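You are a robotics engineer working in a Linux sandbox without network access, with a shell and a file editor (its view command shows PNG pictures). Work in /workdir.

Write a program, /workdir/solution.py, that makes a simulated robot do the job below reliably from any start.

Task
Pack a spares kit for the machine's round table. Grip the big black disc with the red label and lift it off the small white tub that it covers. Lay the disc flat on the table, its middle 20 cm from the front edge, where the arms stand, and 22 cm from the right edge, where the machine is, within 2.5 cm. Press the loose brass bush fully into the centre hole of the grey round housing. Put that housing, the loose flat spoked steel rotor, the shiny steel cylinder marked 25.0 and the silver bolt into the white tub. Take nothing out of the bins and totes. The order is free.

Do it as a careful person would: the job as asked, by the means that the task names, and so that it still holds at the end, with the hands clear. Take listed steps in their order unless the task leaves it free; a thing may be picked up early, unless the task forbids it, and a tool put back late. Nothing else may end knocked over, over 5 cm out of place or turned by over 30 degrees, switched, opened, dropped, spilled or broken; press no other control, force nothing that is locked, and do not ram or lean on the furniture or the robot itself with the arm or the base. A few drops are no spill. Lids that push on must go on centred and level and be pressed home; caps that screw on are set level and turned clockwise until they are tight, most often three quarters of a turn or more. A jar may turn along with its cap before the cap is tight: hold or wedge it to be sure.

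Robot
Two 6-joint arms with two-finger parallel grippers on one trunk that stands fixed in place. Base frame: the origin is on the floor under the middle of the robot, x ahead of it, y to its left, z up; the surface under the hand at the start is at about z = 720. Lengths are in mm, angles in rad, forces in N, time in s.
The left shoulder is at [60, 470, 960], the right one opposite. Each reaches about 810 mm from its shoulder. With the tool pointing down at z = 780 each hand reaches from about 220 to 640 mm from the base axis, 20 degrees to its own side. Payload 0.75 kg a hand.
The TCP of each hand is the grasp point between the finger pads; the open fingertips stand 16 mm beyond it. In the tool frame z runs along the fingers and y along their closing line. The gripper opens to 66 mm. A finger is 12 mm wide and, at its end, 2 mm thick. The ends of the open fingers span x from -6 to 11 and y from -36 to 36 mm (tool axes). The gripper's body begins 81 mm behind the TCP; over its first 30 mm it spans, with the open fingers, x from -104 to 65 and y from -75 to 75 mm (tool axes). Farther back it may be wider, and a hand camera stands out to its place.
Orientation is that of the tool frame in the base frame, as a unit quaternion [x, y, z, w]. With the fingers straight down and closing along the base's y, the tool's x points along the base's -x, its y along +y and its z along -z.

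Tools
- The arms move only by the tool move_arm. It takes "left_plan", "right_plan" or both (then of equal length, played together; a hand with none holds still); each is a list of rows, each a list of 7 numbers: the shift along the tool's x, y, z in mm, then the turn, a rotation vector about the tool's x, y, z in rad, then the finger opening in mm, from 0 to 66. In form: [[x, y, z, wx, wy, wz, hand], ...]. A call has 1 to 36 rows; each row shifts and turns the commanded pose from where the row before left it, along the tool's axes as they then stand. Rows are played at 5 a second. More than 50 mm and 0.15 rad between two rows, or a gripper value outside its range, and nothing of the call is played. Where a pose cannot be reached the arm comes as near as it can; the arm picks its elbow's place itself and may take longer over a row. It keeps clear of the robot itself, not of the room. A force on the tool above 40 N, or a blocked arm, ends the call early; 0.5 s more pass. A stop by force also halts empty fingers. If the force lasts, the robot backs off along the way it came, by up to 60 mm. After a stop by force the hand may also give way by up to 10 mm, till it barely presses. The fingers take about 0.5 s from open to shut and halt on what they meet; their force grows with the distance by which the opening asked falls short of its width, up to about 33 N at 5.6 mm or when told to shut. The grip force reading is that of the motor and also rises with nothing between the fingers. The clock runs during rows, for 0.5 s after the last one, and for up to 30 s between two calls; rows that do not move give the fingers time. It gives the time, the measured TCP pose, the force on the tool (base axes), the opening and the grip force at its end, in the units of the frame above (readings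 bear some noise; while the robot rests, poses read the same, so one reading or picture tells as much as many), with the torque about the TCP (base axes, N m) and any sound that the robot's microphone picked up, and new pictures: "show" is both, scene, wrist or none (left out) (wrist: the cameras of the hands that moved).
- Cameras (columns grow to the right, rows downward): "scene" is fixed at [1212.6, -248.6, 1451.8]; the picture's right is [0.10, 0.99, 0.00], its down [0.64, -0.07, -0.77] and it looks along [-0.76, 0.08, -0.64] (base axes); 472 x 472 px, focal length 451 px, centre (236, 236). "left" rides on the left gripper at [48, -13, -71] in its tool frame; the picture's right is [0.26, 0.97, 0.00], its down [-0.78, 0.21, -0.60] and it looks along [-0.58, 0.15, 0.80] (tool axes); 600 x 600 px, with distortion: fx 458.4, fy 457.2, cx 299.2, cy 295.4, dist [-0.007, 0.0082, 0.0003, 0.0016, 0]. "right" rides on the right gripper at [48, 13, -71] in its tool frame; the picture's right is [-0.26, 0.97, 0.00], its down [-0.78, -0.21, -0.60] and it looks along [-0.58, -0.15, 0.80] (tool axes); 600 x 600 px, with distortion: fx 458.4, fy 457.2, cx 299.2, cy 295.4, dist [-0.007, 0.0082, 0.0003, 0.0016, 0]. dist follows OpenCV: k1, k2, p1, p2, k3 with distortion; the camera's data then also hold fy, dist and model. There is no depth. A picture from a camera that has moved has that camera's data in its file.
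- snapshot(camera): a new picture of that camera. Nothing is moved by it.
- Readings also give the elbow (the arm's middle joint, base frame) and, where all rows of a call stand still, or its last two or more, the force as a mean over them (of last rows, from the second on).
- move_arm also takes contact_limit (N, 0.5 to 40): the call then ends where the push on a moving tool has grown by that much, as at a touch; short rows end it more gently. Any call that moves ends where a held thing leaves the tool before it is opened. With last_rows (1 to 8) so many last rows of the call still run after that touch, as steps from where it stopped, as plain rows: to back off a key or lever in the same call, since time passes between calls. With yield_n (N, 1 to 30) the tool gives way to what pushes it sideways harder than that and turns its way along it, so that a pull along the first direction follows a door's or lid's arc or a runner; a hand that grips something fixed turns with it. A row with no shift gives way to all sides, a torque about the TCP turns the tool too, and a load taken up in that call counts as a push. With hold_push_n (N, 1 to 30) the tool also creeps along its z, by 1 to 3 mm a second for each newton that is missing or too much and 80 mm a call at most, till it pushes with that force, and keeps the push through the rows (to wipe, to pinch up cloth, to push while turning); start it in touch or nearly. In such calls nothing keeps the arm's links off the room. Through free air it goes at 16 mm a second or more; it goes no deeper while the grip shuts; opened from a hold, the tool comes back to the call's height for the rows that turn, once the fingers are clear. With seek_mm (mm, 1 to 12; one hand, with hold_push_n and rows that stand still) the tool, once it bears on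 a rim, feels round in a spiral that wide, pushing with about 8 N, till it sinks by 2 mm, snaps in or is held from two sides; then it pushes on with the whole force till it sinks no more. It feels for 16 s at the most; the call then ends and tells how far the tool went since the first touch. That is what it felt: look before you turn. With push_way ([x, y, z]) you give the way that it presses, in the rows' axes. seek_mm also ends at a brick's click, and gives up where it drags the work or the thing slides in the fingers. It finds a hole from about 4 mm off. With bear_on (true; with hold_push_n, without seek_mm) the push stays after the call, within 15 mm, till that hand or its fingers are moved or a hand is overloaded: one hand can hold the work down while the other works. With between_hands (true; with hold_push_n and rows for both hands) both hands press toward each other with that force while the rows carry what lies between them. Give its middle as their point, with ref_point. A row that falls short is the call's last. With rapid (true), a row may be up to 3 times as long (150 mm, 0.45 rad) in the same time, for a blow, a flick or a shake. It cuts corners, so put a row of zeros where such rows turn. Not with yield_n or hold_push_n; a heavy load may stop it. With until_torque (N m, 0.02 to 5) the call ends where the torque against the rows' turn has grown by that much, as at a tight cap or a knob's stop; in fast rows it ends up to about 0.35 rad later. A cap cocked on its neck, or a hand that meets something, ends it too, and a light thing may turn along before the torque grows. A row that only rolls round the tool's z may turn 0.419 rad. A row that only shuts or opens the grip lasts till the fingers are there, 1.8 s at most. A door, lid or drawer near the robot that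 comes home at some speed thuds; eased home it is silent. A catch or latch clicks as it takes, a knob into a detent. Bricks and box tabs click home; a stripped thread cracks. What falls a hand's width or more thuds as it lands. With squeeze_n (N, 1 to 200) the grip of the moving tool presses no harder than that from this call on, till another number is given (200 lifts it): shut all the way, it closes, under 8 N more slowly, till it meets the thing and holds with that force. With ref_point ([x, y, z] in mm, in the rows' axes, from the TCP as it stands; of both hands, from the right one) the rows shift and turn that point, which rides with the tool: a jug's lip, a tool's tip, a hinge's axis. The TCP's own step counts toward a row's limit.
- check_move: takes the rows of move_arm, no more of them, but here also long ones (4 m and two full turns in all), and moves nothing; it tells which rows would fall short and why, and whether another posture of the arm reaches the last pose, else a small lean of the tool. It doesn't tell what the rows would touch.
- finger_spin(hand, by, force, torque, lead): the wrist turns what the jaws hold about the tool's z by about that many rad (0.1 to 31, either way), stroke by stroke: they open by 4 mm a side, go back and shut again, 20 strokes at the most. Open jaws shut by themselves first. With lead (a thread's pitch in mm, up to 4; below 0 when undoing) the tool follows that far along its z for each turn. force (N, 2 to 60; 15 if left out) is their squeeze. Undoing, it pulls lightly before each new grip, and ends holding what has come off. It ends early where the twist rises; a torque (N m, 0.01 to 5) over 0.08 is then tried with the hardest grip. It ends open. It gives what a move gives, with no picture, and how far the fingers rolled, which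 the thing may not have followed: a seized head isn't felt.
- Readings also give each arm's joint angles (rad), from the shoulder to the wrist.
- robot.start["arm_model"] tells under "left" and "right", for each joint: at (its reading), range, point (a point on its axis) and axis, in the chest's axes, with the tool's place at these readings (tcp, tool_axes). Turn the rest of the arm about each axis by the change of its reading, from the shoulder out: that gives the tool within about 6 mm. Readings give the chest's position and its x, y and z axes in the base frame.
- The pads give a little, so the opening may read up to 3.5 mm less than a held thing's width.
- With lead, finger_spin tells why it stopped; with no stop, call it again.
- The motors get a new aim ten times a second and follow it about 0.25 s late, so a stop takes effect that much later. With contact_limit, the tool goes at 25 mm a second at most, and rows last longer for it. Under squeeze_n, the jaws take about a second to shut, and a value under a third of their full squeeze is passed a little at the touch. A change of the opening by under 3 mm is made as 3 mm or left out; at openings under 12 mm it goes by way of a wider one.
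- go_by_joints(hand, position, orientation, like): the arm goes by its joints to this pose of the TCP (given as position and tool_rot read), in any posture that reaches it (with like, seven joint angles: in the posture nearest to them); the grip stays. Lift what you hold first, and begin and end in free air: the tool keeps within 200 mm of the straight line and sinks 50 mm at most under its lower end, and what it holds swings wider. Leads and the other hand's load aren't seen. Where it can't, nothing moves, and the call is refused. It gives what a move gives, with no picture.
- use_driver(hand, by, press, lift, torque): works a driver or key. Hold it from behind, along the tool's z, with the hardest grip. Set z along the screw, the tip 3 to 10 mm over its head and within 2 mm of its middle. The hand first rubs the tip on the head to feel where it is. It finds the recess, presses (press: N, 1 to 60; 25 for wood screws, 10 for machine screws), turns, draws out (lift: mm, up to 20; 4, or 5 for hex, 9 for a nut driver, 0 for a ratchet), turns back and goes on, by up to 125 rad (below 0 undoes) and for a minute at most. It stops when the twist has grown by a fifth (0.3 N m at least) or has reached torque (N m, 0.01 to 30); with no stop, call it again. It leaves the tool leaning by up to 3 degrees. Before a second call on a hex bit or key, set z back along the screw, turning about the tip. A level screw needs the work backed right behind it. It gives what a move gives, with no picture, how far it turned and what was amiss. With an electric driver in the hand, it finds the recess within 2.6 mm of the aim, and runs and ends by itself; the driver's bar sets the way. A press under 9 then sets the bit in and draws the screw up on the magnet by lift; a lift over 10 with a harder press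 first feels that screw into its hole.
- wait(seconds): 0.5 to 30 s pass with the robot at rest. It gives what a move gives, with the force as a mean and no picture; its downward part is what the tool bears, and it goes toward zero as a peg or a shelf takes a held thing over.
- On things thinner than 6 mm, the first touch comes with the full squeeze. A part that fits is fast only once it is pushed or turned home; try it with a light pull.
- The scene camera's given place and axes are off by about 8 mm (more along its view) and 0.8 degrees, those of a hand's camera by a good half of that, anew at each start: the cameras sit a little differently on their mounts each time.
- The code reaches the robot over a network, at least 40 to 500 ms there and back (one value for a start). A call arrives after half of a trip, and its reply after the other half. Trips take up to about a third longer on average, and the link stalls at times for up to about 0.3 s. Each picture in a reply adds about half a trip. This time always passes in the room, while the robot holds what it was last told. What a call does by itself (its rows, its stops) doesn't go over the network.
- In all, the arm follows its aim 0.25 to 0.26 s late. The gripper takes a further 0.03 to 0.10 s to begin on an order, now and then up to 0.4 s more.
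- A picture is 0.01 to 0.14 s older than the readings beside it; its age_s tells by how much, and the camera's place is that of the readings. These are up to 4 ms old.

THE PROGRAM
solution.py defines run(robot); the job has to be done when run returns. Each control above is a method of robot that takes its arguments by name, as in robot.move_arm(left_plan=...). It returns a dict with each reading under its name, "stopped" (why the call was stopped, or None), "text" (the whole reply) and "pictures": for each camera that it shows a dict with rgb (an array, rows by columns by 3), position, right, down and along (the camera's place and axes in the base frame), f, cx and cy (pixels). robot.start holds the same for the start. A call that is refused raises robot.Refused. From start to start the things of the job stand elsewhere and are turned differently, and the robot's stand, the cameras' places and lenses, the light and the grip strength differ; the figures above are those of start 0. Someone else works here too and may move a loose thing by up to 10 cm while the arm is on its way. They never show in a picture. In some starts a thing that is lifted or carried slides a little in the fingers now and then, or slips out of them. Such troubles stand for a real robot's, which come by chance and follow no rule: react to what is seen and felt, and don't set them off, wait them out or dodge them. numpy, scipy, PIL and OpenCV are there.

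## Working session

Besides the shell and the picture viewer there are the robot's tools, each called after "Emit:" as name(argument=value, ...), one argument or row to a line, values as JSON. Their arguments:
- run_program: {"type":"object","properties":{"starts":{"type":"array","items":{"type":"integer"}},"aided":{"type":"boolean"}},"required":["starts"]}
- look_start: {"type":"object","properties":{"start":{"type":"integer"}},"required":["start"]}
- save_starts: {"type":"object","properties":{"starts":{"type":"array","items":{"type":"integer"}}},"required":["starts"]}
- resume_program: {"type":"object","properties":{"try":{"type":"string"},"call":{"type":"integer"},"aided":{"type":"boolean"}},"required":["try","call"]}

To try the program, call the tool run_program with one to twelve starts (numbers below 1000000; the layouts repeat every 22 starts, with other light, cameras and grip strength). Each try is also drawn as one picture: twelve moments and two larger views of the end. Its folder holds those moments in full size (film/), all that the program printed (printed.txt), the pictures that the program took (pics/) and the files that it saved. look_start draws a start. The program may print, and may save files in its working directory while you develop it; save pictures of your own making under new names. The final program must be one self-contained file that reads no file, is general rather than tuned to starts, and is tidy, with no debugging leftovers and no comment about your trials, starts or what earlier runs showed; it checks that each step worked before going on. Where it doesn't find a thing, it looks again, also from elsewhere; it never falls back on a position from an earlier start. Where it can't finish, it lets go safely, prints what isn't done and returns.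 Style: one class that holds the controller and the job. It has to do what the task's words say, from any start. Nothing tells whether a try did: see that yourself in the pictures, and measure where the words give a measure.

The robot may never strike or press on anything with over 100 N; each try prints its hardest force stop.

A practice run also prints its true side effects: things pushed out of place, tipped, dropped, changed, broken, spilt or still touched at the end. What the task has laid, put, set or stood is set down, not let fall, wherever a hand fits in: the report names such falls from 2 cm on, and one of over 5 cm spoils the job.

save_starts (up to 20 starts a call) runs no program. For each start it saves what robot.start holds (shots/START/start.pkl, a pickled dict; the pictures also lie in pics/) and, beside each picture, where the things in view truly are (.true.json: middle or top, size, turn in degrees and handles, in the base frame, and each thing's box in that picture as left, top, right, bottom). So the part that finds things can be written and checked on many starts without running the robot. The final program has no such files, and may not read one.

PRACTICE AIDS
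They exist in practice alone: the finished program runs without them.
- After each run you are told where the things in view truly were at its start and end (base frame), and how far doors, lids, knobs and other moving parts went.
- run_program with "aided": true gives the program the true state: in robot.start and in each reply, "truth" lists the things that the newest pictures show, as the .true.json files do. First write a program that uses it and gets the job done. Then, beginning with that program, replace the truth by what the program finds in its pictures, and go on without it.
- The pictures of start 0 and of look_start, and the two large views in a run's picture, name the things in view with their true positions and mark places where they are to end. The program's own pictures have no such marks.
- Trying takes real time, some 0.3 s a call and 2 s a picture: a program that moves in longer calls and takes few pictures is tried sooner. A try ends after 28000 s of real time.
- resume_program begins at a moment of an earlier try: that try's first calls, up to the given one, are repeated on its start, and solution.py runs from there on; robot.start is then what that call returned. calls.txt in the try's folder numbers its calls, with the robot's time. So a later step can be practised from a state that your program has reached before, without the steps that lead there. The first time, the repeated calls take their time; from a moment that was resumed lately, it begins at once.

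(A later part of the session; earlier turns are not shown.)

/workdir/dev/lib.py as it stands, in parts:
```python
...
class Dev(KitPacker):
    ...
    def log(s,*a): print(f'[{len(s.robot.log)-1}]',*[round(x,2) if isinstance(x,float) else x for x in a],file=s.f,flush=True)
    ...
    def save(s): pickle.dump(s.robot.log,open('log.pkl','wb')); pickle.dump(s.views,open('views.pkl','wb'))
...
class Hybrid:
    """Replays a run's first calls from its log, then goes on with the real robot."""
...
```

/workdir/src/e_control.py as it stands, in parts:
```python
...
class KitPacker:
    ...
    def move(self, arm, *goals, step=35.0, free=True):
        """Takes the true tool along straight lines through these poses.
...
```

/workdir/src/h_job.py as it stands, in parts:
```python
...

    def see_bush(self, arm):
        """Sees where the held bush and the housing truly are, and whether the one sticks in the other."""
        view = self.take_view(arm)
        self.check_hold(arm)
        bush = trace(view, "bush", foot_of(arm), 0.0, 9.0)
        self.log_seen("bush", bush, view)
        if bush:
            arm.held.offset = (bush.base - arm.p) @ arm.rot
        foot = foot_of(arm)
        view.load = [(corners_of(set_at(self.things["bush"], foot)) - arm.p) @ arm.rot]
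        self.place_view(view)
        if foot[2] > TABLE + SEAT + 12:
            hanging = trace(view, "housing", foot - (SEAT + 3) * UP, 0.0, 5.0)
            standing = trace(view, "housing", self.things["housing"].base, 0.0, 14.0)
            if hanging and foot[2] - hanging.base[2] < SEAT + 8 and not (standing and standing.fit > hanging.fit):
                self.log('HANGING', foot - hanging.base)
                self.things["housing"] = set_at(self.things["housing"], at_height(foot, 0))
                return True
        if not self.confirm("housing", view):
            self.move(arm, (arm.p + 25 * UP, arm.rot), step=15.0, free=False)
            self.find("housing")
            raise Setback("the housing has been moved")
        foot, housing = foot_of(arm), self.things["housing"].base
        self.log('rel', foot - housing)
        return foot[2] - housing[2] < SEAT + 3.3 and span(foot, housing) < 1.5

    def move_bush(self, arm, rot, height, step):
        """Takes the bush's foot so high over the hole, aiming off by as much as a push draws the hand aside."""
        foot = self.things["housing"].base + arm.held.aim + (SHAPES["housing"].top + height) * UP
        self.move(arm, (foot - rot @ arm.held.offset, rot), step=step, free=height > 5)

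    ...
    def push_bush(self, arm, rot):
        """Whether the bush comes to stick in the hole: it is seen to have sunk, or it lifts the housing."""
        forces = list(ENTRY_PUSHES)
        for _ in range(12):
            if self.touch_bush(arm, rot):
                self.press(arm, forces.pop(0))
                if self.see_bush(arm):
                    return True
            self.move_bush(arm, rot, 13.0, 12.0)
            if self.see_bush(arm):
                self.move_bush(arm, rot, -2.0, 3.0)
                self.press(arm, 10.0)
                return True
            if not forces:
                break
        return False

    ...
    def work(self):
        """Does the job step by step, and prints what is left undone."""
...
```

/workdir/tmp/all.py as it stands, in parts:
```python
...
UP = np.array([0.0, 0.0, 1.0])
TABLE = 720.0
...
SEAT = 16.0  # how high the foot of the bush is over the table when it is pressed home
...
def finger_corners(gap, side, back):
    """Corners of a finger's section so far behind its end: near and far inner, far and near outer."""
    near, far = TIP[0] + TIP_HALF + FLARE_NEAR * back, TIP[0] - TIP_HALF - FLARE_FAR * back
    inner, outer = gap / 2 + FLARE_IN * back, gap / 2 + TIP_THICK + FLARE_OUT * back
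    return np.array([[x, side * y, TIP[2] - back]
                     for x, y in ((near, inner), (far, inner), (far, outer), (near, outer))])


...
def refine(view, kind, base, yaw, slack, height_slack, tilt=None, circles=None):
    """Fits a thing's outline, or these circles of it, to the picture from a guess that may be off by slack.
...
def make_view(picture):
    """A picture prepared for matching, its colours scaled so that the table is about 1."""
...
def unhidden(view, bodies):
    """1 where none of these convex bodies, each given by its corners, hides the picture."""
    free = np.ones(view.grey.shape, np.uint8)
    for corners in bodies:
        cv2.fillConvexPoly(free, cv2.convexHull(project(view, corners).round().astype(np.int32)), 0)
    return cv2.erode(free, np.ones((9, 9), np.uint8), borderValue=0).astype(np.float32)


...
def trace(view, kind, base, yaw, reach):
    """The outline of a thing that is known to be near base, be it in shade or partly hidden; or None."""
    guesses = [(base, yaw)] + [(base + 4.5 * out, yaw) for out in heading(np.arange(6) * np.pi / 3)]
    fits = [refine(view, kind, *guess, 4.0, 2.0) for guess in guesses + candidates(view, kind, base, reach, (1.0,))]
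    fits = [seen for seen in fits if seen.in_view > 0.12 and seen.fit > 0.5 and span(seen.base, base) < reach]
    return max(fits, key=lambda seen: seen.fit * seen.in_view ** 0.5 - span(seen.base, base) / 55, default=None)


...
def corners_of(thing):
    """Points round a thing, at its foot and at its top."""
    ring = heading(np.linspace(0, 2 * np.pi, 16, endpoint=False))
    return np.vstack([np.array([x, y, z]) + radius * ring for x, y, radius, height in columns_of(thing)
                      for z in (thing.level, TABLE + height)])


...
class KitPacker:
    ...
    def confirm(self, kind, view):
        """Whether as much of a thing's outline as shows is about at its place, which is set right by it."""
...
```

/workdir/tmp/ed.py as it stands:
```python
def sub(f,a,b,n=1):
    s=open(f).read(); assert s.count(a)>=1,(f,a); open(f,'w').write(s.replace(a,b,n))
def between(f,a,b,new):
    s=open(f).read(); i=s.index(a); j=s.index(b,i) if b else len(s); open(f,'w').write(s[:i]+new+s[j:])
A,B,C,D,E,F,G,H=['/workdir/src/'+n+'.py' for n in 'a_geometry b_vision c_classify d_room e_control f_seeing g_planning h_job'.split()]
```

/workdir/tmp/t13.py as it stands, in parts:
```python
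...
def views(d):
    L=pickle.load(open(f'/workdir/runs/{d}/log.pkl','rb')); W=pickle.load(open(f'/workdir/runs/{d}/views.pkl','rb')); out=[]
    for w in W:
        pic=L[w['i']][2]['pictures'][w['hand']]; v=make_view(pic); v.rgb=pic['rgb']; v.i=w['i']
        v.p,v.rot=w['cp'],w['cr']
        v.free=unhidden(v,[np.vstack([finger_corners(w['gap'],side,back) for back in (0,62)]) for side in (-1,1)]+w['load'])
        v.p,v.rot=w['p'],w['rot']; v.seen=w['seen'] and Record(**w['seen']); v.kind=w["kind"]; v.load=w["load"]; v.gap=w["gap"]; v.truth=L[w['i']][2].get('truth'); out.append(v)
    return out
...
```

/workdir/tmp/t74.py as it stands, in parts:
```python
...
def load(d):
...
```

```bash
cd /workdir && cat > tmp/t81.py <<'EOF'
import sys; sys.path.insert(0,'/workdir/dev')
from lib import *
import os
out=[]
for d in sorted(glob.glob('runs/0[2-4]*_start*')):
    if int(d[5:8])<27 or not os.path.exists(d+'/views.pkl'): continue
    try: V=pickle.load(open(d+'/views.pkl','rb'))
    except Exception as e: continue
    txt=open(d+'/out.txt').read()
    import re
    tr={}
    for m in re.finditer(r'\[(\d+)\]\s+see bush .*truth \(\[(.*?)\], ([\d.]+), ([-\d.]+), (\d+)\)',txt):
        if float(m[3])>728 and int(m[5])<60: tr[int(m[1])]=int(m[5])
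    if not tr or (max(tr.values())<5 and hash(d)%4): continue
    L=pickle.load(open(d+'/log.pkl','rb'))
    last=None
    for v in V:
        if v['kind']!='bush' or v['i'] not in tr: continue
        if L[v['i']][0]!='snapshot': continue
        view=make_view(L[v['i']][2]['pictures'][v['hand']])
        view.p,view.rot=v['cp'],v['cr']
        view.free=unhidden(view,[np.vstack([finger_corners(v['gap'],side,back) for back in (0,62)]) for side in (-1,1)])
        view.p,view.rot=v['p'],v['rot']
        if v['seen'] is not None: last=(v['seen']['base']-v['p'])@v['rot']
        if last is None: continue
        base=v['p']+v['rot']@last
        ty=v['rot']@v['cr'].T[:,1]
        fits=[refine(view,'bush',base,0.0,2.5,2.0,t*ty) for t in (0,)]
        fits+=[refine(view,'bush',base,0.0,2.5,2.0,t*ty) for t in (-0.3,0.3)]
        s=max(fits,key=lambda s:s.fit)
        tx=np.cross(ty,UP)
        print(d[5:],v['i'],'true',tr[v['i']],'old fit %.2f'%(v['seen']['fit'] if v['seen'] else 0),'| one: %.1f %.1f fit %.2f'%(np.degrees(fits[0].tilt@ty),np.degrees(fits[0].tilt@tx),fits[0].fit),'| best %.1f %.1f fit %.2f'%(np.degrees(s.tilt@ty),np.degrees(s.tilt@tx),s.fit),(s.base-base).round(1),flush=True)
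EOF
python3 tmp/t81.py > tmp/t81.txt; wc -l tmp/t81.txt; awk '$4>=5' tmp/t81.txt | cut -c1-150; echo; awk '$4<5' tmp/t81.txt | shuf -n 40 --random-source=tmp/t81.txt | cut -c1-150
```

```text
334 tmp/t81.txt
027_start6 63 true 8 old fit 0.77 | one: -4.8 -0.3 fit 0.92 | best -4.8 -0.3 fit 0.92 [-0.3  0.3  0.1]
027_start6 65 true 8 old fit 0.79 | one: -7.4 0.5 fit 0.96 | best -7.4 0.5 fit 0.96 [-0.1  0.1 -0.3]
027_start6 69 true 9 old fit 0.88 | one: -2.0 -0.5 fit 0.92 | best -2.0 -0.5 fit 0.92 [ 0.4 -0.2 -0.7]
027_start6 71 true 9 old fit 0.83 | one: -1.3 -1.1 fit 0.83 | best -1.7 -1.5 fit 0.85 [ 0.3 -0.2 -0.6]
027_start6 75 true 9 old fit 0.88 | one: -3.6 -2.6 fit 0.90 | best -4.3 -2.3 fit 0.92 [ 0.2 -0.1 -0.6]
027_start6 77 true 9 old fit 0.88 | one: -4.9 -0.7 fit 0.92 | best -4.9 -0.7 fit 0.92 [-0.1  0.1 -0.3]
027_start6 81 true 9 old fit 0.90 | one: -1.6 -0.2 fit 0.90 | best -2.0 -0.3 fit 0.92 [ 0.4 -0.3 -0.8]
027_start6 83 true 9 old fit 0.88 | one: -1.3 -2.2 fit 0.92 | best -1.3 -2.2 fit 0.92 [ 0.3 -0.1 -0.5]
027_start6 87 true 10 old fit 0.94 | one: -2.3 -0.4 fit 0.94 | best -2.3 -0.4 fit 0.94 [ 0.4 -0.3 -0.8]
027_start7 63 true 6 old fit 0.75 | one: -5.2 0.7 fit 0.81 | best -5.0 0.7 fit 0.85 [ 0.1 -0.1 -0.3]
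027_start7 65 true 7 old fit 0.84 | one: -3.6 -1.6 fit 0.87 | best -3.6 -1.6 fit 0.87 [ 0.6 -0.5 -0.9]
028_start14 82 true 20 old fit 0.00 | one: 14.9 1.9 fit 0.85 | best 15.3 1.5 fit 0.90 [ 1.1 -1.   0.3]
028_start14 84 true 20 old fit 0.00 | one: 14.8 1.4 fit 0.75 | best 15.2 1.7 fit 0.80 [ 1.  -1.   0.3]
034_start226 65 true 6 old fit 0.88 | one: -2.9 -0.0 fit 0.98 | best -2.9 -0.0 fit 0.98 [ 0.3 -0.2 -0.5]
034_start226 67 true 6 old fit 0.96 | one: -2.4 -0.4 fit 0.96 | best -2.4 -0.4 fit 0.96 [ 0.4 -0.3 -0.7]
035_start233 88 true 11 old fit 0.58 | one: 9.3 -0.3 fit 1.00 | best 9.3 -0.3 fit 1.00 [-0.5  0.4  0.5]
035_start233 90 true 9 old fit 0.00 | one: 8.6 -0.0 fit 1.00 | best 8.6 -0.0 fit 1.00 [-0.7  0.9  0.6]
035_start233 94 true 10 old fit 0.62 | one: 7.2 0.3 fit 0.94 | best 7.2 0.3 fit 0.94 [-0.3  0.3  0.6]
035_start234 65 true 5 old fit 0.80 | one: -3.1 -2.5 fit 0.78 | best -2.6 -2.2 fit 0.80 [0.  0.1 0.1]
035_start234 67 true 5 old fit 0.83 | one: 2.9 0.1 fit 0.76 | best 2.5 0.2 fit 0.80 [ 0.1 -0.1  0. ]
035_start234 71 true 6 old fit 0.83 | one: 3.2 -0.9 fit 0.80 | best 3.8 -0.9 fit 0.81 [ 0.  -0.   0.3]
035_start234 73 true 5 old fit 0.77 | one: 4.3 0.5 fit 0.80 | best 4.3 0.5 fit 0.80 [ 0.4 -0.2  0.1]
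035_start234 77 true 5 old fit 0.80 | one: -0.8 -1.3 fit 0.81 | best -0.8 -1.3 fit 0.81 [ 0.1 -0.  -0.2]
036_start235 96 true 5 old fit 0.96 | one: 2.0 0.5 fit 0.92 | best 3.0 0.3 fit 0.96 [-0.4  0.4  1. ]
036_start235 98 true 5 old fit 0.81 | one: 5.8 -1.8 fit 0.88 | best 5.8 -1.8 fit 0.88 [-0.4  0.2  0.8]
036_start239 69 true 5 old fit 0.98 | one: -2.2 -0.1 fit 0.96 | best -2.2 -0.1 fit 0.96 [ 0.3 -0.3 -0.7]
036_start241 83 true 5 old fit 0.79 | one: -3.6 0.3 fit 0.92 | best -3.6 0.3 fit 0.92 [-0.2  0.2  0.1]
036_start241 85 true 5 old fit 0.87 | one: -3.6 0.1 fit 0.94 | best -3.6 0.1 fit 0.94 [-0.3  0.3  0.2]
036_start241 89 true 6 old fit 0.87 | one: -4.1 0.3 fit 0.89 | best -4.1 0.3 fit 0.89 [-0.2  0.2 -0. ]
036_start241 91 true 6 old fit 0.81 | one: -1.7 0.6 fit 0.87 | best -1.9 0.4 fit 0.89 [ 0.1 -0.1 -0.3]
036_start241 95 true 6 old fit 0.89 | one: -3.5 0.6 fit 0.94 | best -3.5 0.6 fit 0.94 [-0.2  0.2 -0. ]
036_start241 97 true 5 old fit 0.83 | one: -1.2 0.4 fit 0.87 | best -1.2 0.4 fit 0.87 [ 0.1 -0.1 -0.1]
036_start241 101 true 5 old fit 0.88 | one: -2.5 -0.5 fit 0.94 | best -2.9 -0.6 fit 0.94 [ 0.1 -0.1 -0.3]
038_start242 71 true 5 old fit 0.90 | one: -7.4 -5.6 fit 0.79 | best -1.8 0.7 fit 0.89 [ 0.3  0.3 -0.5]
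038_start247 79 true 7 old fit 0.88 | one: -1.5 1.9 fit 0.94 | best -1.5 1.9 fit 0.94 [ 0.1 -0.2 -0.4]
038_start247 81 true 7 old fit 0.88 | one: -3.1 2.2 fit 0.94 | best -3.1 2.2 fit 0.94 [ 0.3 -0.3 -0.8]
038_start247 85 true 7 old fit 0.84 | one: -2.7 4.2 fit 0.98 | best -2.7 4.2 fit 0.98 [ 0.4 -0.4 -0.9]
038_start247 88 true 24 old fit 0.53 | one: -13.4 10.0 fit 0.75 | best -11.3 6.1 fit 0.86 [-0.5  0.6  1.4]
038_start247 90 true 25 old fit 0.52 | one: -10.6 5.0 fit 0.78 | best -11.2 5.3 fit 0.80 [ 0.2 -0.3 -0.8]
042_start273 78 true 5 old fit 0.69 | one: -6.9 -3.3 fit 0.73 | best -6.9 -3.3 fit 0.73 [0.  0.1 0.3]
042_start273 84 true 5 old fit 0.86 | one: -0.2 -2.4 fit 0.90 | best -0.2 -2.4 fit 0.90 [-0.2 -0.1  0.2]
042_start273 90 true 5 old fit 0.81 | one: -1.6 -5.7 fit 0.85 | best 2.3 -2.9 fit 0.86 [-0.3 -0.1  0.6]
048_start410 67 true 5 old fit 0.85 | one: -5.8 -2.1 fit 0.87 | best -5.8 -2.1 fit 0.87 [ 0.4 -0.2 -0.5]
048_start410 73 true 5 old fit 0.85 | one: -1.9 -0.2 fit 0.87 | best -2.8 -0.9 fit 0.88 [ 0.4 -0.2 -0.8]
048_start410 75 true 5 old fit 0.88 | one: -1.8 -0.8 fit 0.86 | best -1.2 -1.0 fit 0.88 [ 0.2 -0.  -0.2]
048_start410 79 true 5 old fit 0.79 | one: -3.1 -2.9 fit 0.87 | best -3.1 -2.9 fit 0.87 [ 0.5 -0.3 -0.9]
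048_start410 82 true 6 old fit 0.75 | one: -3.4 2.1 fit 0.77 | best -3.4 2.1 fit 0.77 [ 0.2 -0.1 -0.2]
049_start446 68 true 21 old fit 0.57 | one: -19.1 16.9 fit 0.71 | best -9.8 8.1 fit 0.92 [ 0.3 -0.4  0. ]
049_start446 70 true 22 old fit 0.76 | one: -11.4 14.1 fit 0.77 | best -8.1 4.2 fit 0.88 [ 0.4 -0.4 -0.2]
049_start446 86 true 22 old fit 0.63 | one: -11.8 2.1 fit 0.73 | best -11.8 2.1 fit 0.73 [ 0.8 -0.1 -0.6]

028_start14 69 true 2 old fit 0.85 | one: 2.2 0.7 fit 0.70 | best 2.2 0.7 fit 0.70 [ 0.5 -0.2 -0.2]
030_start17 128 true 2 old fit 0.57 | one: 1.8 3.5 fit 0.68 | best 1.8 3.5 fit 0.68 [ 0.2 -0.1 -0.4]
035_start231 126 true 0 old fit 0.85 | one: 1.4 -0.2 fit 0.87 | best 1.4 -0.2 fit 0.87 [-0.4  0.5  0.9]
035_start231 79 true 1 old fit 0.94 | one: 1.8 -1.7 fit 0.94 | best 1.8 -1.7 fit 0.94 [-0.6  0.7  1.3]
028_start14 60 true 2 old fit 0.91 | one: 0.2 -1.7 fit 0.87 | best 0.2 -1.7 fit 0.87 [0.  0.1 0.1]
035_start232 84 true 0 old fit 0.92 | one: 0.7 0.3 fit 0.92 | best 0.7 0.3 fit 0.92 [-0.1  0.1  0.2]
049_start445 64 true 0 old fit 0.87 | one: 1.8 0.1 fit 0.87 | best 1.8 0.1 fit 0.87 [-0.2  0.2  0.7]
030_start17 66 true 0 old fit 0.77 | one: -0.1 1.9 fit 0.68 | best -0.6 1.9 fit 0.70 [ 0.2 -0.  -0.3]
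027_start7 57 true 3 old fit 1.00 | one: 0.8 3.5 fit 1.00 | best 0.8 3.5 fit 1.00 [-0.2  0.1  0.4]
035_start231 138 true 2 old fit 0.91 | one: 1.6 -0.2 fit 0.96 | best 1.9 -0.2 fit 0.98 [-0.4  0.5  0.9]
036_start235 93 true 2 old fit 0.77 | one: 0.6 -2.4 fit 0.85 | best 1.2 -2.7 fit 0.87 [-0.1  0.1  0.4]
035_start233 112 true 1 old fit 1.00 | one: -0.6 -1.2 fit 1.00 | best -0.6 -1.2 fit 1.00 [-0.   0.   0.1]
035_start231 62 true 2 old fit 0.80 | one: 1.7 -2.5 fit 0.92 | best 1.7 -2.5 fit 0.92 [-0.2  0.2  0.5]
035_start228 69 true 0 old fit 0.92 | one: 0.1 -0.2 fit 0.92 | best 0.1 -0.2 fit 0.92 [0. 0. 0.]
036_start235 118 true 0 old fit 0.91 | one: 1.5 0.6 fit 0.91 | best 1.8 0.2 fit 0.94 [-0.3  0.3  0.9]
034_start226 62 true 0 old fit 0.81 | one: -2.6 0.4 fit 0.88 | best -1.4 0.7 fit 0.94 [-0.3  0.2  0.3]
027_start4 63 true 1 old fit 1.00 | one: -0.3 0.2 fit 1.00 | best -0.3 0.2 fit 1.00 [ 0.  -0.  -0.1]
030_start17 96 true 0 old fit 0.81 | one: 0.0 1.6 fit 0.74 | best 0.7 1.9 fit 0.75 [-0.  0.  0.]
034_start226 56 true 0 old fit 0.94 | one: -0.2 0.4 fit 0.94 | best -0.2 0.4 fit 0.94 [-0.2  0.2  0.4]
036_start239 60 true 0 old fit 0.85 | one: 1.9 -0.6 fit 0.98 | best 1.9 -0.6 fit 0.98 [ 0.1 -0.1 -0. ]
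030_start17 119 true 2 old fit 0.81 | one: 1.0 1.9 fit 0.81 | best 1.0 1.9 fit 0.81 [-0.   0.1  0. ]
030_start17 91 true 1 old fit 0.79 | one: 0.3 1.9 fit 0.70 | best 0.9 1.9 fit 0.75 [-0.  0. -0.]
035_start233 105 true 1 old fit 1.00 | one: 0.1 -0.8 fit 1.00 | best 0.1 -0.8 fit 1.00 [-0.2  0.2  0.3]
036_start235 129 true 0 old fit 0.91 | one: 0.7 0.0 fit 0.89 | best 0.7 0.0 fit 0.89 [-0.1  0.1  0.4]
035_start231 104 true 3 old fit 0.79 | one: 1.7 -3.9 fit 0.90 | best 1.9 -3.9 fit 0.94 [-0.2  0.5  0.7]
035_start231 65 true 2 old fit 0.84 | one: 1.4 -2.8 fit 0.92 | best 1.4 -2.8 fit 0.92 [-0.1  0.3  0.5]
048_start401 78 true 0 old fit 0.89 | one: 0.5 0.3 fit 0.92 | best 0.5 0.3 fit 0.92 [-0.1  0.1  0.3]
031_start3 60 true 0 old fit 1.00 | one: 0.6 -0.6 fit 1.00 | best 0.6 -0.6 fit 1.00 [-0.2  0.4  0.6]
035_start233 103 true 2 old fit 1.00 | one: -0.3 -0.0 fit 1.00 | best -0.3 -0.0 fit 1.00 [ 0. -0. -0.]
030_start17 121 true 2 old fit 0.79 | one: 0.7 2.5 fit 0.83 | best 0.7 2.5 fit 0.83 [0.  0.  0.1]
048_start410 58 true 0 old fit 0.92 | one: 0.5 -0.1 fit 0.92 | best 0.5 -0.1 fit 0.92 [-0.1  0.1  0.3]
036_start235 89 true 2 old fit 0.94 | one: 2.1 -0.6 fit 0.87 | best 1.6 -0.7 fit 0.90 [-0.1  0.1  0.5]
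030_start17 86 true 0 old fit 0.77 | one: 0.2 1.9 fit 0.74 | best 0.8 1.9 fit 0.75 [-0.  0.  0.]
035_start231 128 true 0 old fit 0.89 | one: 1.7 -0.4 fit 0.94 | best 1.7 -0.4 fit 0.94 [-0.4  0.6  0.9]
036_start239 67 true 4 old fit 0.92 | one: -3.6 -1.0 fit 0.91 | best -3.6 -1.0 fit 0.91 [-0.   0.  -0.1]
035_start232 70 true 0 old fit 0.83 | one: 0.9 0.8 fit 0.85 | best 0.9 0.8 fit 0.85 [-0.2  0.1  0.4]
030_start17 76 true 0 old fit 0.75 | one: -0.3 1.5 fit 0.68 | best 0.5 1.5 fit 0.74 [ 0. -0. -0.]
038_start247 63 true 0 old fit 0.94 | one: 0.5 -1.3 fit 0.98 | best 0.5 -1.3 fit 0.98 [-0.3  0.4  0.6]
035_start232 76 true 0 old fit 0.98 | one: -11.6 6.5 fit 0.74 | best 0.7 2.0 fit 0.98 [-0.1  0.   0.2]
049_start449 56 true 0 old fit 0.84 | one: -0.9 0.1 fit 0.88 | best -0.9 0.1 fit 0.88 [-0.3 -0.3  0.5]
```

```bash
cd /workdir && cat > tmp/t82.py <<'EOF'
import sys; sys.path.insert(0,'/workdir/dev')
from lib import *
import os,re
for d in sorted(glob.glob('runs/0[2-4]*_start*')):
    if int(d[5:8])<28 or not os.path.exists(d+'/views.pkl'): continue
    try: V=pickle.load(open(d+'/views.pkl','rb'))
    except Exception as e: continue
    txt=open(d+'/out.txt').read()
    H={int(m[1]) for m in re.finditer(r'\[(\d+)\] HANGING',txt)}
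    if d.endswith('446'): H={70}
    if not H and hash(d)%3: continue
    L=None; prev=None; hb=None
    for v in V:
        if v['kind']=='housing' and v['seen'] is not None: hb=v['seen']['base'].copy(); hb[2]=720
        if v['kind']!='bush': continue
        b=v['seen']['base'] if v['seen'] else None
        if prev is not None and prev['p'][2]<v['p'][2]-6 and v['i']==prev['i']+2 and hb is not None and v['gap']<25:
            L=L or pickle.load(open(d+'/log.pkl','rb'))
            view=make_view(L[v['i']][2]['pictures'][v['hand']])
            view.p,view.rot=v['cp'],v['cr']
            tool=v['rot']@v['cr'].T; tp=v['p']-tool@v['cp']
            if b is None: b=v['p']+v['rot']@last
            load=[(corners_of(Record(kind='bush',base=b,yaw=0.0))-tp)@tool]
            view.free=unhidden(view,[np.vstack([finger_corners(v['gap'],side,back) for back in (0,62)]) for side in (-1,1)]+load)
            view.p,view.rot=v['p'],v['rot']
            g=v['p']+v['rot']@((hb-prev['p'])@prev['rot'])
            h=trace(view,'housing',g,0.0,6.0); s=trace(view,'housing',hb,0.0,14.0)
            tr=[t for t in L[v['i']][2].get('truth') or [] if t['name']=='tall housing' and t['centre'][0]<650]
            f=lambda x,r: 'none' if x is None else '%s fit %.2f view %.2f'%((x.base-r).round(1),x.fit,x.in_view)
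            print(d[5:],v['i'],'H' if v['i'] in H else '-',[(t['foot_top_z'][0],t['tilt']) for t in tr],'rise',(g-hb).round(1),'| hang',f(h,g),'| stand',f(s,hb),flush=True)
        prev=v
        if b is not None: last=(b-v['p'])@v['rot']
EOF
python3 tmp/t82.py > tmp/t82.txt; wc -l tmp/t82.txt; grep " H " tmp/t82.txt | cut -c1-190; echo; grep -v " H " tmp/t82.txt | cut -c1-190 | head -70
```

```text
0 tmp/t82.txt
Traceback (most recent call last):
  File "/workdir/tmp/t82.py", line 23, in <module>
    load=[(corners_of(Record(kind='bush',base=b,yaw=0.0))-tp)@tool]
           ~~~~~~~~~~^^^^^^^^^^^^^^^^^^^^^^^^^^^^^^^^^^^^
  File "/workdir/tmp/all.py", line 674, in corners_of
    return np.vstack([np.array([x, y, z]) + radius * ring for x, y, radius, height in columns_of(thing)
                                                                                      ~~~~~~~~~~^^^^^^^
  File "/workdir/tmp/all.py", line 668, in columns_of
    parts[:, 3] + thing.level - TABLE]
                  ^^^^^^^^^^^
AttributeError: 'types.SimpleNamespace' object has no attribute 'level'
```

```bash
cd /workdir && sed -i "s/Record(kind='bush',base=b,yaw=0.0)/Record(kind='bush',base=b,yaw=0.0,level=b[2])/" tmp/t82.py && python3 tmp/t82.py > tmp/t82.txt; wc -l tmp/t82.txt; grep " H " tmp/t82.txt | cut -c1-190; echo; grep -v " H " tmp/t82.txt | cut -c1-190 | head -50
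```

```text
73 tmp/t82.txt
028_start10 121 H [(731.0, 2)] rise [ 1.8 -0.2 13.3] | hang [-0.5  0.4 -0.1] fit 0.64 view 0.47 | stand none
028_start12 80 H [(731.0, 0)] rise [ 1.2 -0.7 11.7] | hang [-0.1 -0.   0.2] fit 0.91 view 0.53 | stand none
028_start14 84 H [(734.0, 3)] rise [-3.3  2.1 16.8] | hang [ 0.1  0.2 -0.6] fit 0.66 view 0.62 | stand none
029_start15 73 H [(730.0, 0)] rise [ 0.  -0.7  9.6] | hang [-0.  -0.1  1. ] fit 0.84 view 0.53 | stand none
030_start19 68 H [(732.0, 1)] rise [ 1.9 -1.3 12. ] | hang [-0.1  0.1  0.4] fit 0.86 view 0.49 | stand none
032_start19 67 H [(732.0, 0)] rise [ 1.2 -0.5 12.4] | hang [-0.   0.1  0.5] fit 0.88 view 0.52 | stand none
034_start226 67 H [(729.0, 6)] rise [ 1.6 -1.7 11.6] | hang [-0.1  0.  -1.2] fit 0.66 view 0.49 | stand none
035_start229 64 H [(733.0, 0)] rise [ 1.1  2.  13.4] | hang [-0.1 -0.3  1.2] fit 0.86 view 0.48 | stand none
036_start235 129 H [(735.0, 0)] rise [ 1.6 -1.9 15. ] | hang [-0.3  0.1  0.2] fit 0.85 view 0.52 | stand none
036_start239 69 H [(733.0, 4)] rise [ 0.7 -1.7 14.7] | hang [ 0.3  0.1 -1.9] fit 0.67 view 0.47 | stand none
036_start241 106 H [(733.0, 2)] rise [ 1.7 -2.3 11.1] | hang [ 0.8 -0.2 -0.9] fit 0.65 view 0.46 | stand none
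037_start224 100 H [(735.0, 1)] rise [ 0.7  0.6 15.4] | hang [-0.2  0.5  0.1] fit 0.75 view 0.50 | stand none
037_start235 67 H [(733.0, 0)] rise [ 0.2 -1.3 12.6] | hang [-0.1  0.   1. ] fit 0.81 view 0.57 | stand none
038_start242 71 H [(732.0, 4)] rise [ 2.3  2.3 14. ] | hang [-0.3 -0.4 -0.9] fit 0.78 view 0.48 | stand none
038_start245 69 H [(732.0, 1)] rise [ 2.2 -3.9 10.7] | hang [ 0.1 -0.   1.9] fit 0.80 view 0.48 | stand none
038_start248 64 H [(734.0, 0)] rise [ 3.  -1.5 14.4] | hang [ 0. -0. -0.] fit 0.78 view 0.52 | stand none
038_start251 70 H [(734.0, 1)] rise [ 2.5  2.9 14.1] | hang [-0.3 -0.5  0.9] fit 0.75 view 0.47 | stand none
039_start255 84 H [(731.0, 3)] rise [ 2.3 -2.2 12.6] | hang [-0.3  0.4  0.4] fit 0.73 view 0.49 | stand none
039_start261 73 H [(733.0, 2)] rise [ 1.2 -2.3 14.6] | hang [-0.4  0.5  1.1] fit 0.69 view 0.52 | stand none
042_start274 69 H [(734.0, 4)] rise [ 2.6 -4.4 14.4] | hang [0.  0.3 0.5] fit 0.81 view 0.47 | stand none
048_start406 93 H [(734.0, 1)] rise [ 1.7 -3.1 13.9] | hang [-0.2  0.2  0.7] fit 0.80 view 0.50 | stand none
048_start413 92 H [(737.0, 2)] rise [-1.7 -0.6 18.2] | hang [ 0.   0.4 -0.4] fit 0.64 view 0.59 | stand [4.4 0.9 2.8] fit 0.53 view 0.46
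048_start414 75 H [(739.0, 1)] rise [-0.9 -0.8 19. ] | hang [-0.2  0.4  0.4] fit 0.75 view 0.56 | stand none
049_start440 74 H [(734.0, 0)] rise [ 4.   2.3 14.7] | hang [-0.4 -0.5 -0.1] fit 0.82 view 0.50 | stand none
049_start446 70 H [(733.0, 0)] rise [ 5.  -3.7 13.6] | hang [-0.2  0.1 -0.2] fit 0.84 view 0.51 | stand none
049_start449 79 H [(734.0, 1)] rise [ 1.4  0.1 14.5] | hang [-0.1 -0.   0.7] fit 0.81 view 0.53 | stand none

028_start10 94 - [(720.0, 0)] rise [ 4.  -5.1 13. ] | hang none | stand [-0.1  0.1 -0.5] fit 0.81 view 0.68
034_start224 67 - [(720.0, 0)] rise [ 0.6 -1.9 12.5] | hang [ -0.5   1.5 -10.7] fit 0.89 view 0.65 | stand [ 0.2 -0.6  1.1] fit 0.89 view 0.66
034_start224 76 - [(720.0, 0)] rise [ 1.2 -2.6 14.7] | hang [ -1.4   2.5 -12.8] fit 0.85 view 0.67 | stand [ 0.  -0.4  0.8] fit 0.87 view 0.68
035_start231 67 - [(720.0, 0)] rise [ 0.8  0.1 11.6] | hang [-1.6  1.2 -9.6] fit 0.88 view 0.60 | stand [-0.7  1.2  1.6] fit 0.86 view 0.60
035_start231 73 - [(720.0, 0)] rise [ 1.5  2.7 13.2] | hang [ -1.5  -2.5 -11.5] fit 0.84 view 0.59 | stand [0.1 0.1 1.1] fit 0.87 view 0.60
035_start231 79 - [(720.0, 0)] rise [ 1.1  1.2 12.5] | hang none | stand [-0.1  0.5  0.8] fit 0.87 view 0.59
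035_start231 88 - [(720.0, 0)] rise [ 0.2  0.1 14.4] | hang none | stand [ 0.1 -0.2  0.8] fit 0.83 view 0.60
035_start231 94 - [(720.0, 0)] rise [ 1.5 -0.3 13.1] | hang [ -1.6   0.  -11.9] fit 0.83 view 0.60 | stand [ 0.1 -0.3  0.5] fit 0.87 view 0.60
035_start231 100 - [(720.0, 0)] rise [ 1.2 -3.1 13.2] | hang none | stand [-0.2  0.   0.4] fit 0.86 view 0.63
035_start231 109 - [(720.0, 0)] rise [ 1.6 -1.3 11.6] | hang [ -2.    1.6 -10.9] fit 0.88 view 0.59 | stand [-0.3  0.2  0.3] fit 0.86 view 0.60
035_start231 134 - [(720.0, 0)] rise [ 2.7 -2.8 17.5] | hang none | stand [0.2 0.2 0.4] fit 0.87 view 0.68
035_start232 78 - [(720.0, 0)] rise [ 3.  -1.8 12.8] | hang none | stand [ 0.3 -0.2  0.3] fit 0.94 view 0.59
035_start232 84 - [(720.0, 0)] rise [-1.6  1.2 12.2] | hang none | stand [0.2 0.2 0.4] fit 0.93 view 0.54
036_start235 68 - [(720.0, 0)] rise [ 1.1 -0.8  9.1] | hang [-1.8  2.  -7.3] fit 0.89 view 0.55 | stand [-0.6  1.2  1.1] fit 0.91 view 0.56
036_start235 74 - [(720.0, 0)] rise [ 0.9  0.7 14.6] | hang none | stand [ 0.6 -0.9  0.9] fit 0.93 view 0.60
036_start235 83 - [(720.0, 0)] rise [ 2.2 -1.1 13.9] | hang none | stand [ 0.1 -0.2  0.5] fit 0.89 view 0.55
036_start235 89 - [(720.0, 0)] rise [ 1.1 -3.6 13.7] | hang [ -1.1   2.9 -12.2] fit 0.83 view 0.62 | stand [ 0.2 -0.8  0.2] fit 0.96 view 0.62
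036_start235 98 - [(720.0, 0)] rise [ 0.7  1.3 12.2] | hang [ -1.2  -0.3 -10.4] fit 0.87 view 0.55 | stand [-0.3  0.9  0.4] fit 0.95 view 0.55
036_start241 79 - [(720.0, 0)] rise [-3.1  2.1 11.5] | hang none | stand [-0.1  0.5 -0. ] fit 0.81 view 0.58
036_start241 85 - [(720.0, 0)] rise [ 1.5 -2.1 11.7] | hang none | stand [ 1.8 -0.6  0.2] fit 0.81 view 0.56
036_start241 91 - [(720.0, 0)] rise [-0.8  0.8 13.2] | hang none | stand [-0.3  0.3 -0.3] fit 0.81 view 0.64
036_start241 97 - [(720.0, 0)] rise [-2.3  2.4 12.4] | hang none | stand [-0.6 -0.1 -0.1] fit 0.78 view 0.61
037_start224 64 - [(720.0, 0)] rise [-4.2 -0.7 10.8] | hang [ 4.3  0.5 -8.7] fit 0.84 view 0.62 | stand [ 0.3 -0.4  1.2] fit 0.84 view 0.63
037_start224 73 - [(720.0, 0)] rise [ 1.1 -1.5 13.5] | hang [ -1.7   1.7 -11.4] fit 0.67 view 0.67 | stand [-0.2 -0.1  0.8] fit 0.79 view 0.67
037_start224 79 - [(720.0, 0)] rise [ 2.1 -2.5 14. ] | hang none | stand [0.2 0.  0.4] fit 0.86 view 0.70
037_start224 85 - [(720.0, 0)] rise [ 3.8 -0.7 14. ] | hang none | stand [-0.1  0.   0.4] fit 0.86 view 0.68
037_start224 91 - [(720.0, 0)] rise [ 2.7  1.3 13.4] | hang [ -2.8  -0.9 -11.9] fit 0.77 view 0.67 | stand [0.1 0.1 0.3] fit 0.86 view 0.67
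038_start242 62 - [(720.0, 0)] rise [-1.8 -1.  15.2] | hang [  1.1   0.1 -12.1] fit 0.55 view 0.68 | stand [-0.1 -0.2  0.2] fit 0.84 view 0.68
038_start245 63 - [(720.0, 0)] rise [ 0.5  2.2 12.4] | hang [ -1.1  -2.1 -11.4] fit 0.82 view 0.68 | stand [-0.4 -0.1  0.2] fit 0.84 view 0.68
039_start253 65 - [(720.0, 0)] rise [-0.1  1.1 12.3] | hang none | stand [0.3 0.  0.9] fit 0.89 view 0.61
039_start261 64 - [(720.0, 0)] rise [-1.8  1.2 11.7] | hang [ 1.2 -1.2 -7.6] fit 0.53 view 0.57 | stand [ 0.3 -0.5  0.3] fit 0.88 view 0.57
042_start269 64 - [(720.0, 0)] rise [ 0.5  1.2 11.4] | hang [-0.2 -0.9 -6.6] fit 0.66 view 0.57 | stand [ 0.7 -0.1  2.2] fit 0.89 view 0.57
042_start271 66 - [(720.0, 0)] rise [ 1.5  1.9 10. ] | hang [-1.3 -1.8 -7.6] fit 0.76 view 0.62 | stand [ 0.5 -0.3  1.1] fit 0.87 view 0.63
042_start271 75 - [(720.0, 0)] rise [ 0.7 -3.2 14.7] | hang none | stand [ 0.1 -0.5  0.8] fit 0.91 view 0.73
042_start271 81 - [(720.0, 0)] rise [-1.7 -2.5 14.3] | hang [  1.7   2.6 -11.9] fit 0.62 view 0.73 | stand [ 0.5 -0.5  0.4] fit 0.89 view 0.73
045_start305 81 - [(720.0, 0)] rise [-0.1  0.  12.8] | hang [-0.2  0.2 -9.5] fit 0.55 view 0.58 | stand [ 0.4 -0.   0. ] fit 0.88 view 0.58
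048_start401 86 - [(720.0, 0)] rise [ 0.5  3.1 10.1] | hang [-0.6 -2.6 -6.1] fit 0.63 view 0.53 | stand [0.3 0.1 1.4] fit 0.94 view 0.53
048_start406 87 - [(720.0, 0)] rise [-1.8  2.1 11.2] | hang [  1.4  -1.6 -10.6] fit 0.86 view 0.68 | stand [-0.2  0.4 -0.1] fit 0.90 view 0.68
048_start410 69 - [(720.0, 0)] rise [ 1.3 -0.4 13.2] | hang none | stand [0.3 0.1 0.2] fit 0.89 view 0.55
048_start410 75 - [(720.0, 0)] rise [-2.  -0.1 12.8] | hang [  1.7  -0.2 -11. ] fit 0.75 view 0.55 | stand [-0.  -0.3  0.2] fit 0.90 view 0.55
048_start411 69 - [(720.0, 0)] rise [ 0.8 -1.5 10.8] | hang [-1.6  1.4 -8.6] fit 0.82 view 0.61 | stand [-0.6 -0.2  0.9] fit 0.91 view 0.62
048_start413 68 - [(720.0, 0)] rise [ 0.3  2.7 12. ] | hang [-0.3 -2.6 -8.4] fit 0.64 view 0.52 | stand [0.3 0.1 1.5] fit 0.86 view 0.52
048_start413 77 - [(720.0, 0)] rise [-1.1  1.6 11.9] | hang [ 0.5 -1.5 -8.2] fit 0.58 view 0.52 | stand [-0.2  0.2  1. ] fit 0.81 view 0.52
048_start413 83 - [(720.0, 0)] rise [-0.4  0.9 13. ] | hang none | stand [0.1 0.1 0.9] fit 0.83 view 0.53
048_start414 66 - [(720.0, 0)] rise [-1.9 -1.8 12.3] | hang [ 1.4  2.  -8.8] fit 0.62 view 0.55 | stand [-0.1  0.   0.8] fit 0.87 view 0.56
049_start449 64 - [(720.0, 0)] rise [-3.1 -2.5 11.4] | hang [ 3.1  2.1 -8.5] fit 0.71 view 0.60 | stand [ 0.4 -0.   1.1] fit 0.89 view 0.61
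049_start449 70 - [(720.0, 0)] rise [-1.4 -2.3 13.5] | hang none | stand [-0.3 -0.3  0.8] fit 0.93 view 0.60
```

```bash
cd /workdir/tmp && cat > e90.py <<'EOF'
from ed import *
sub(H,'''    def see_bush(self, arm):
        """Sees where the held bush and the housing truly are, and whether the one sticks in the other."""
''','''    def see_bush(self, arm, along=None):
        """Sees where the held bush and the housing truly are, and whether the one sticks in the other.

        If the housing has come up with the bush, it is at along, or else just under the bush.
        """
''')
between(H,'''            hanging = trace(view, "housing", foot - (SEAT + 3)''','''        if not self.confirm("housing", view):
            self.move(arm, (arm.p + 25''','''            along = foot - (SEAT + 3) * UP if along is None else along
            hanging = trace(view, "housing", along, 0.0, 6.0)
            if hanging and hanging.base[2] > max(along[2] - 4, TABLE + 5):
                self.log('HANGING', foot - hanging.base, hanging.base - along)
                arm.held.offset = (hanging.base + (SEAT + 4) * UP - arm.p) @ arm.rot
                return True
''')
sub(H,'''            self.move_bush(arm, rot, 13.0, 12.0)
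            if self.see_bush(arm):
''','''            under = (self.things["housing"].base - arm.p) @ arm.rot
            self.move_bush(arm, rot, 13.0, 12.0)
            if self.see_bush(arm, arm.p + arm.rot @ under):
''')
EOF
python3 e90.py; cd ..; grep -n "def see_bush" -A32 src/h_job.py
cat > solution.py <<'EOF'
import sys; sys.path.insert(0,'/workdir/dev')
from lib import *
def run(robot):
    J=Dev(Hybrid(robot,'049_start446',70))
    try: J.work()
    finally: J.save()
EOF
```

```text
271:    def see_bush(self, arm, along=None):
272-        """Sees where the held bush and the housing truly are, and whether the one sticks in the other.
273-
274-        If the housing has come up with the bush, it is at along, or else just under the bush.
275-        """
276-        view = self.take_view(arm)
277-        self.check_hold(arm)
278-        bush = trace(view, "bush", foot_of(arm), 0.0, 9.0)
279-        self.log_seen("bush", bush, view)
280-        if bush:
281-            arm.held.offset = (bush.base - arm.p) @ arm.rot
282-        foot = foot_of(arm)
283-        view.load = [(corners_of(set_at(self.things["bush"], foot)) - arm.p) @ arm.rot]
284-        self.place_view(view)
285-        if foot[2] > TABLE + SEAT + 12:
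286-            along = foot - (SEAT + 3) * UP if along is None else along
287-            hanging = trace(view, "housing", along, 0.0, 6.0)
288-            if hanging and hanging.base[2] > max(along[2] - 4, TABLE + 5):
289-                self.log('HANGING', foot - hanging.base, hanging.base - along)
290-                arm.held.offset = (hanging.base + (SEAT + 4) * UP - arm.p) @ arm.rot
291-                return True
292-        if not self.confirm("housing", view):
293-            self.move(arm, (arm.p + 25 * UP, arm.rot), step=15.0, free=False)
294-            self.find("housing")
295-            raise Setback("the housing has been moved")
296-        foot, housing = foot_of(arm), self.things["housing"].base
297-        self.log('rel', foot - housing)
298-        return foot[2] - housing[2] < SEAT + 3.3 and span(foot, housing) < 1.5
299-
300-    def move_bush(self, arm, rot, height, step):
301-        """Takes the bush's foot so high over the hole, aiming off by as much as a push draws the hand aside."""
302-        foot = self.things["housing"].base + arm.held.aim + (SHAPES["housing"].top + height) * UP
303-        self.move(arm, (foot - rot @ arm.held.offset, rot), step=step, free=height > 5)
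```

Emit:
resume_program(
  try="049_start446",
  call=70,
  aided=true,
)

```text
start 446: the program ran to its end; ended at 1798 s after 646 calls; force stops 1, the hardest at 40 N; side effects: none; picture: runs/050_start446/film.png
truly, at the start (base frame, mm): disc middle [559.0, -50.0, 773.0], turned -90.0 degrees; stores table top [470.0, -100.0, 720.0], turned -90.0 degrees; tall housing middle [368.0, 76.0, 735.0], turned 104.0 degrees; rotor middle [426.0, 279.0, 726.0], turned -141.0 degrees; weighing tub middle [559.0, -50.0, 750.0], turned -90.0 degrees; setting master middle [524.0, 113.0, 732.0], turned 61.0 degrees; bolt middle [436.0, -28.0, 729.0], turned -54.0 degrees; brass bush middle [449.0, 110.0, 726.0], turned -90.0 degrees; parts scale tare button middle [413.0, 375.0, 739.0], slid to -0.0 (shut 0.0, open 2.0); parts scale middle [499.0, 430.0, 729.0], turned -90.0 degrees
truly, at the end (base frame, mm): disc middle [467.0, -327.0, 748.0], turned -146.0 degrees; stores table top [470.0, -100.0, 720.0], turned -90.0 degrees; tall housing middle [584.0, -55.0, 739.0], turned 35.0 degrees; rotor middle [542.0, -54.0, 757.0], turned 126.0 degrees; weighing tub middle [560.0, -56.0, 750.0], turned -90.0 degrees; setting master middle [537.0, -55.0, 736.0], turned -12.0 degrees; parts scale tare button middle [413.0, 375.0, 739.0], slid to -0.0 (shut 0.0, open 2.0); parts scale middle [499.0, 430.0, 729.0], turned -90.0 degrees
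truly, parts that move: parts scale tare button slides from 0 (shut) to 2 (open) mm: -0 at the start, -0 to -0 on the way, -0 at the end
Setback: the bush is not seen to be home
Setback: the bush is not seen to be home
Setback: the bushed housing is nowhere to be seen
Setback: the bush is not seen to be home
Setback: the bushed housing is nowhere to be seen
Setback: the bushed housing is nowhere to be seen
Setback: the bushed housing is nowhere to be seen
Setback: the bushed housing is nowhere to be seen
Setback: the bushed housing is nowhere to be seen
Setback: no hand gets at the bolt
Setback: the bushed housing is nowhere to be seen
Setback: the left arm was stopped in row 7 (left hand): the held thing left the tool; the commanded pose is now the measured one
Setback: the right arm was stopped in row 4 (right hand): the held thing left the tool; the commanded pose is now the measured one
Not done: pressing the bush home
```

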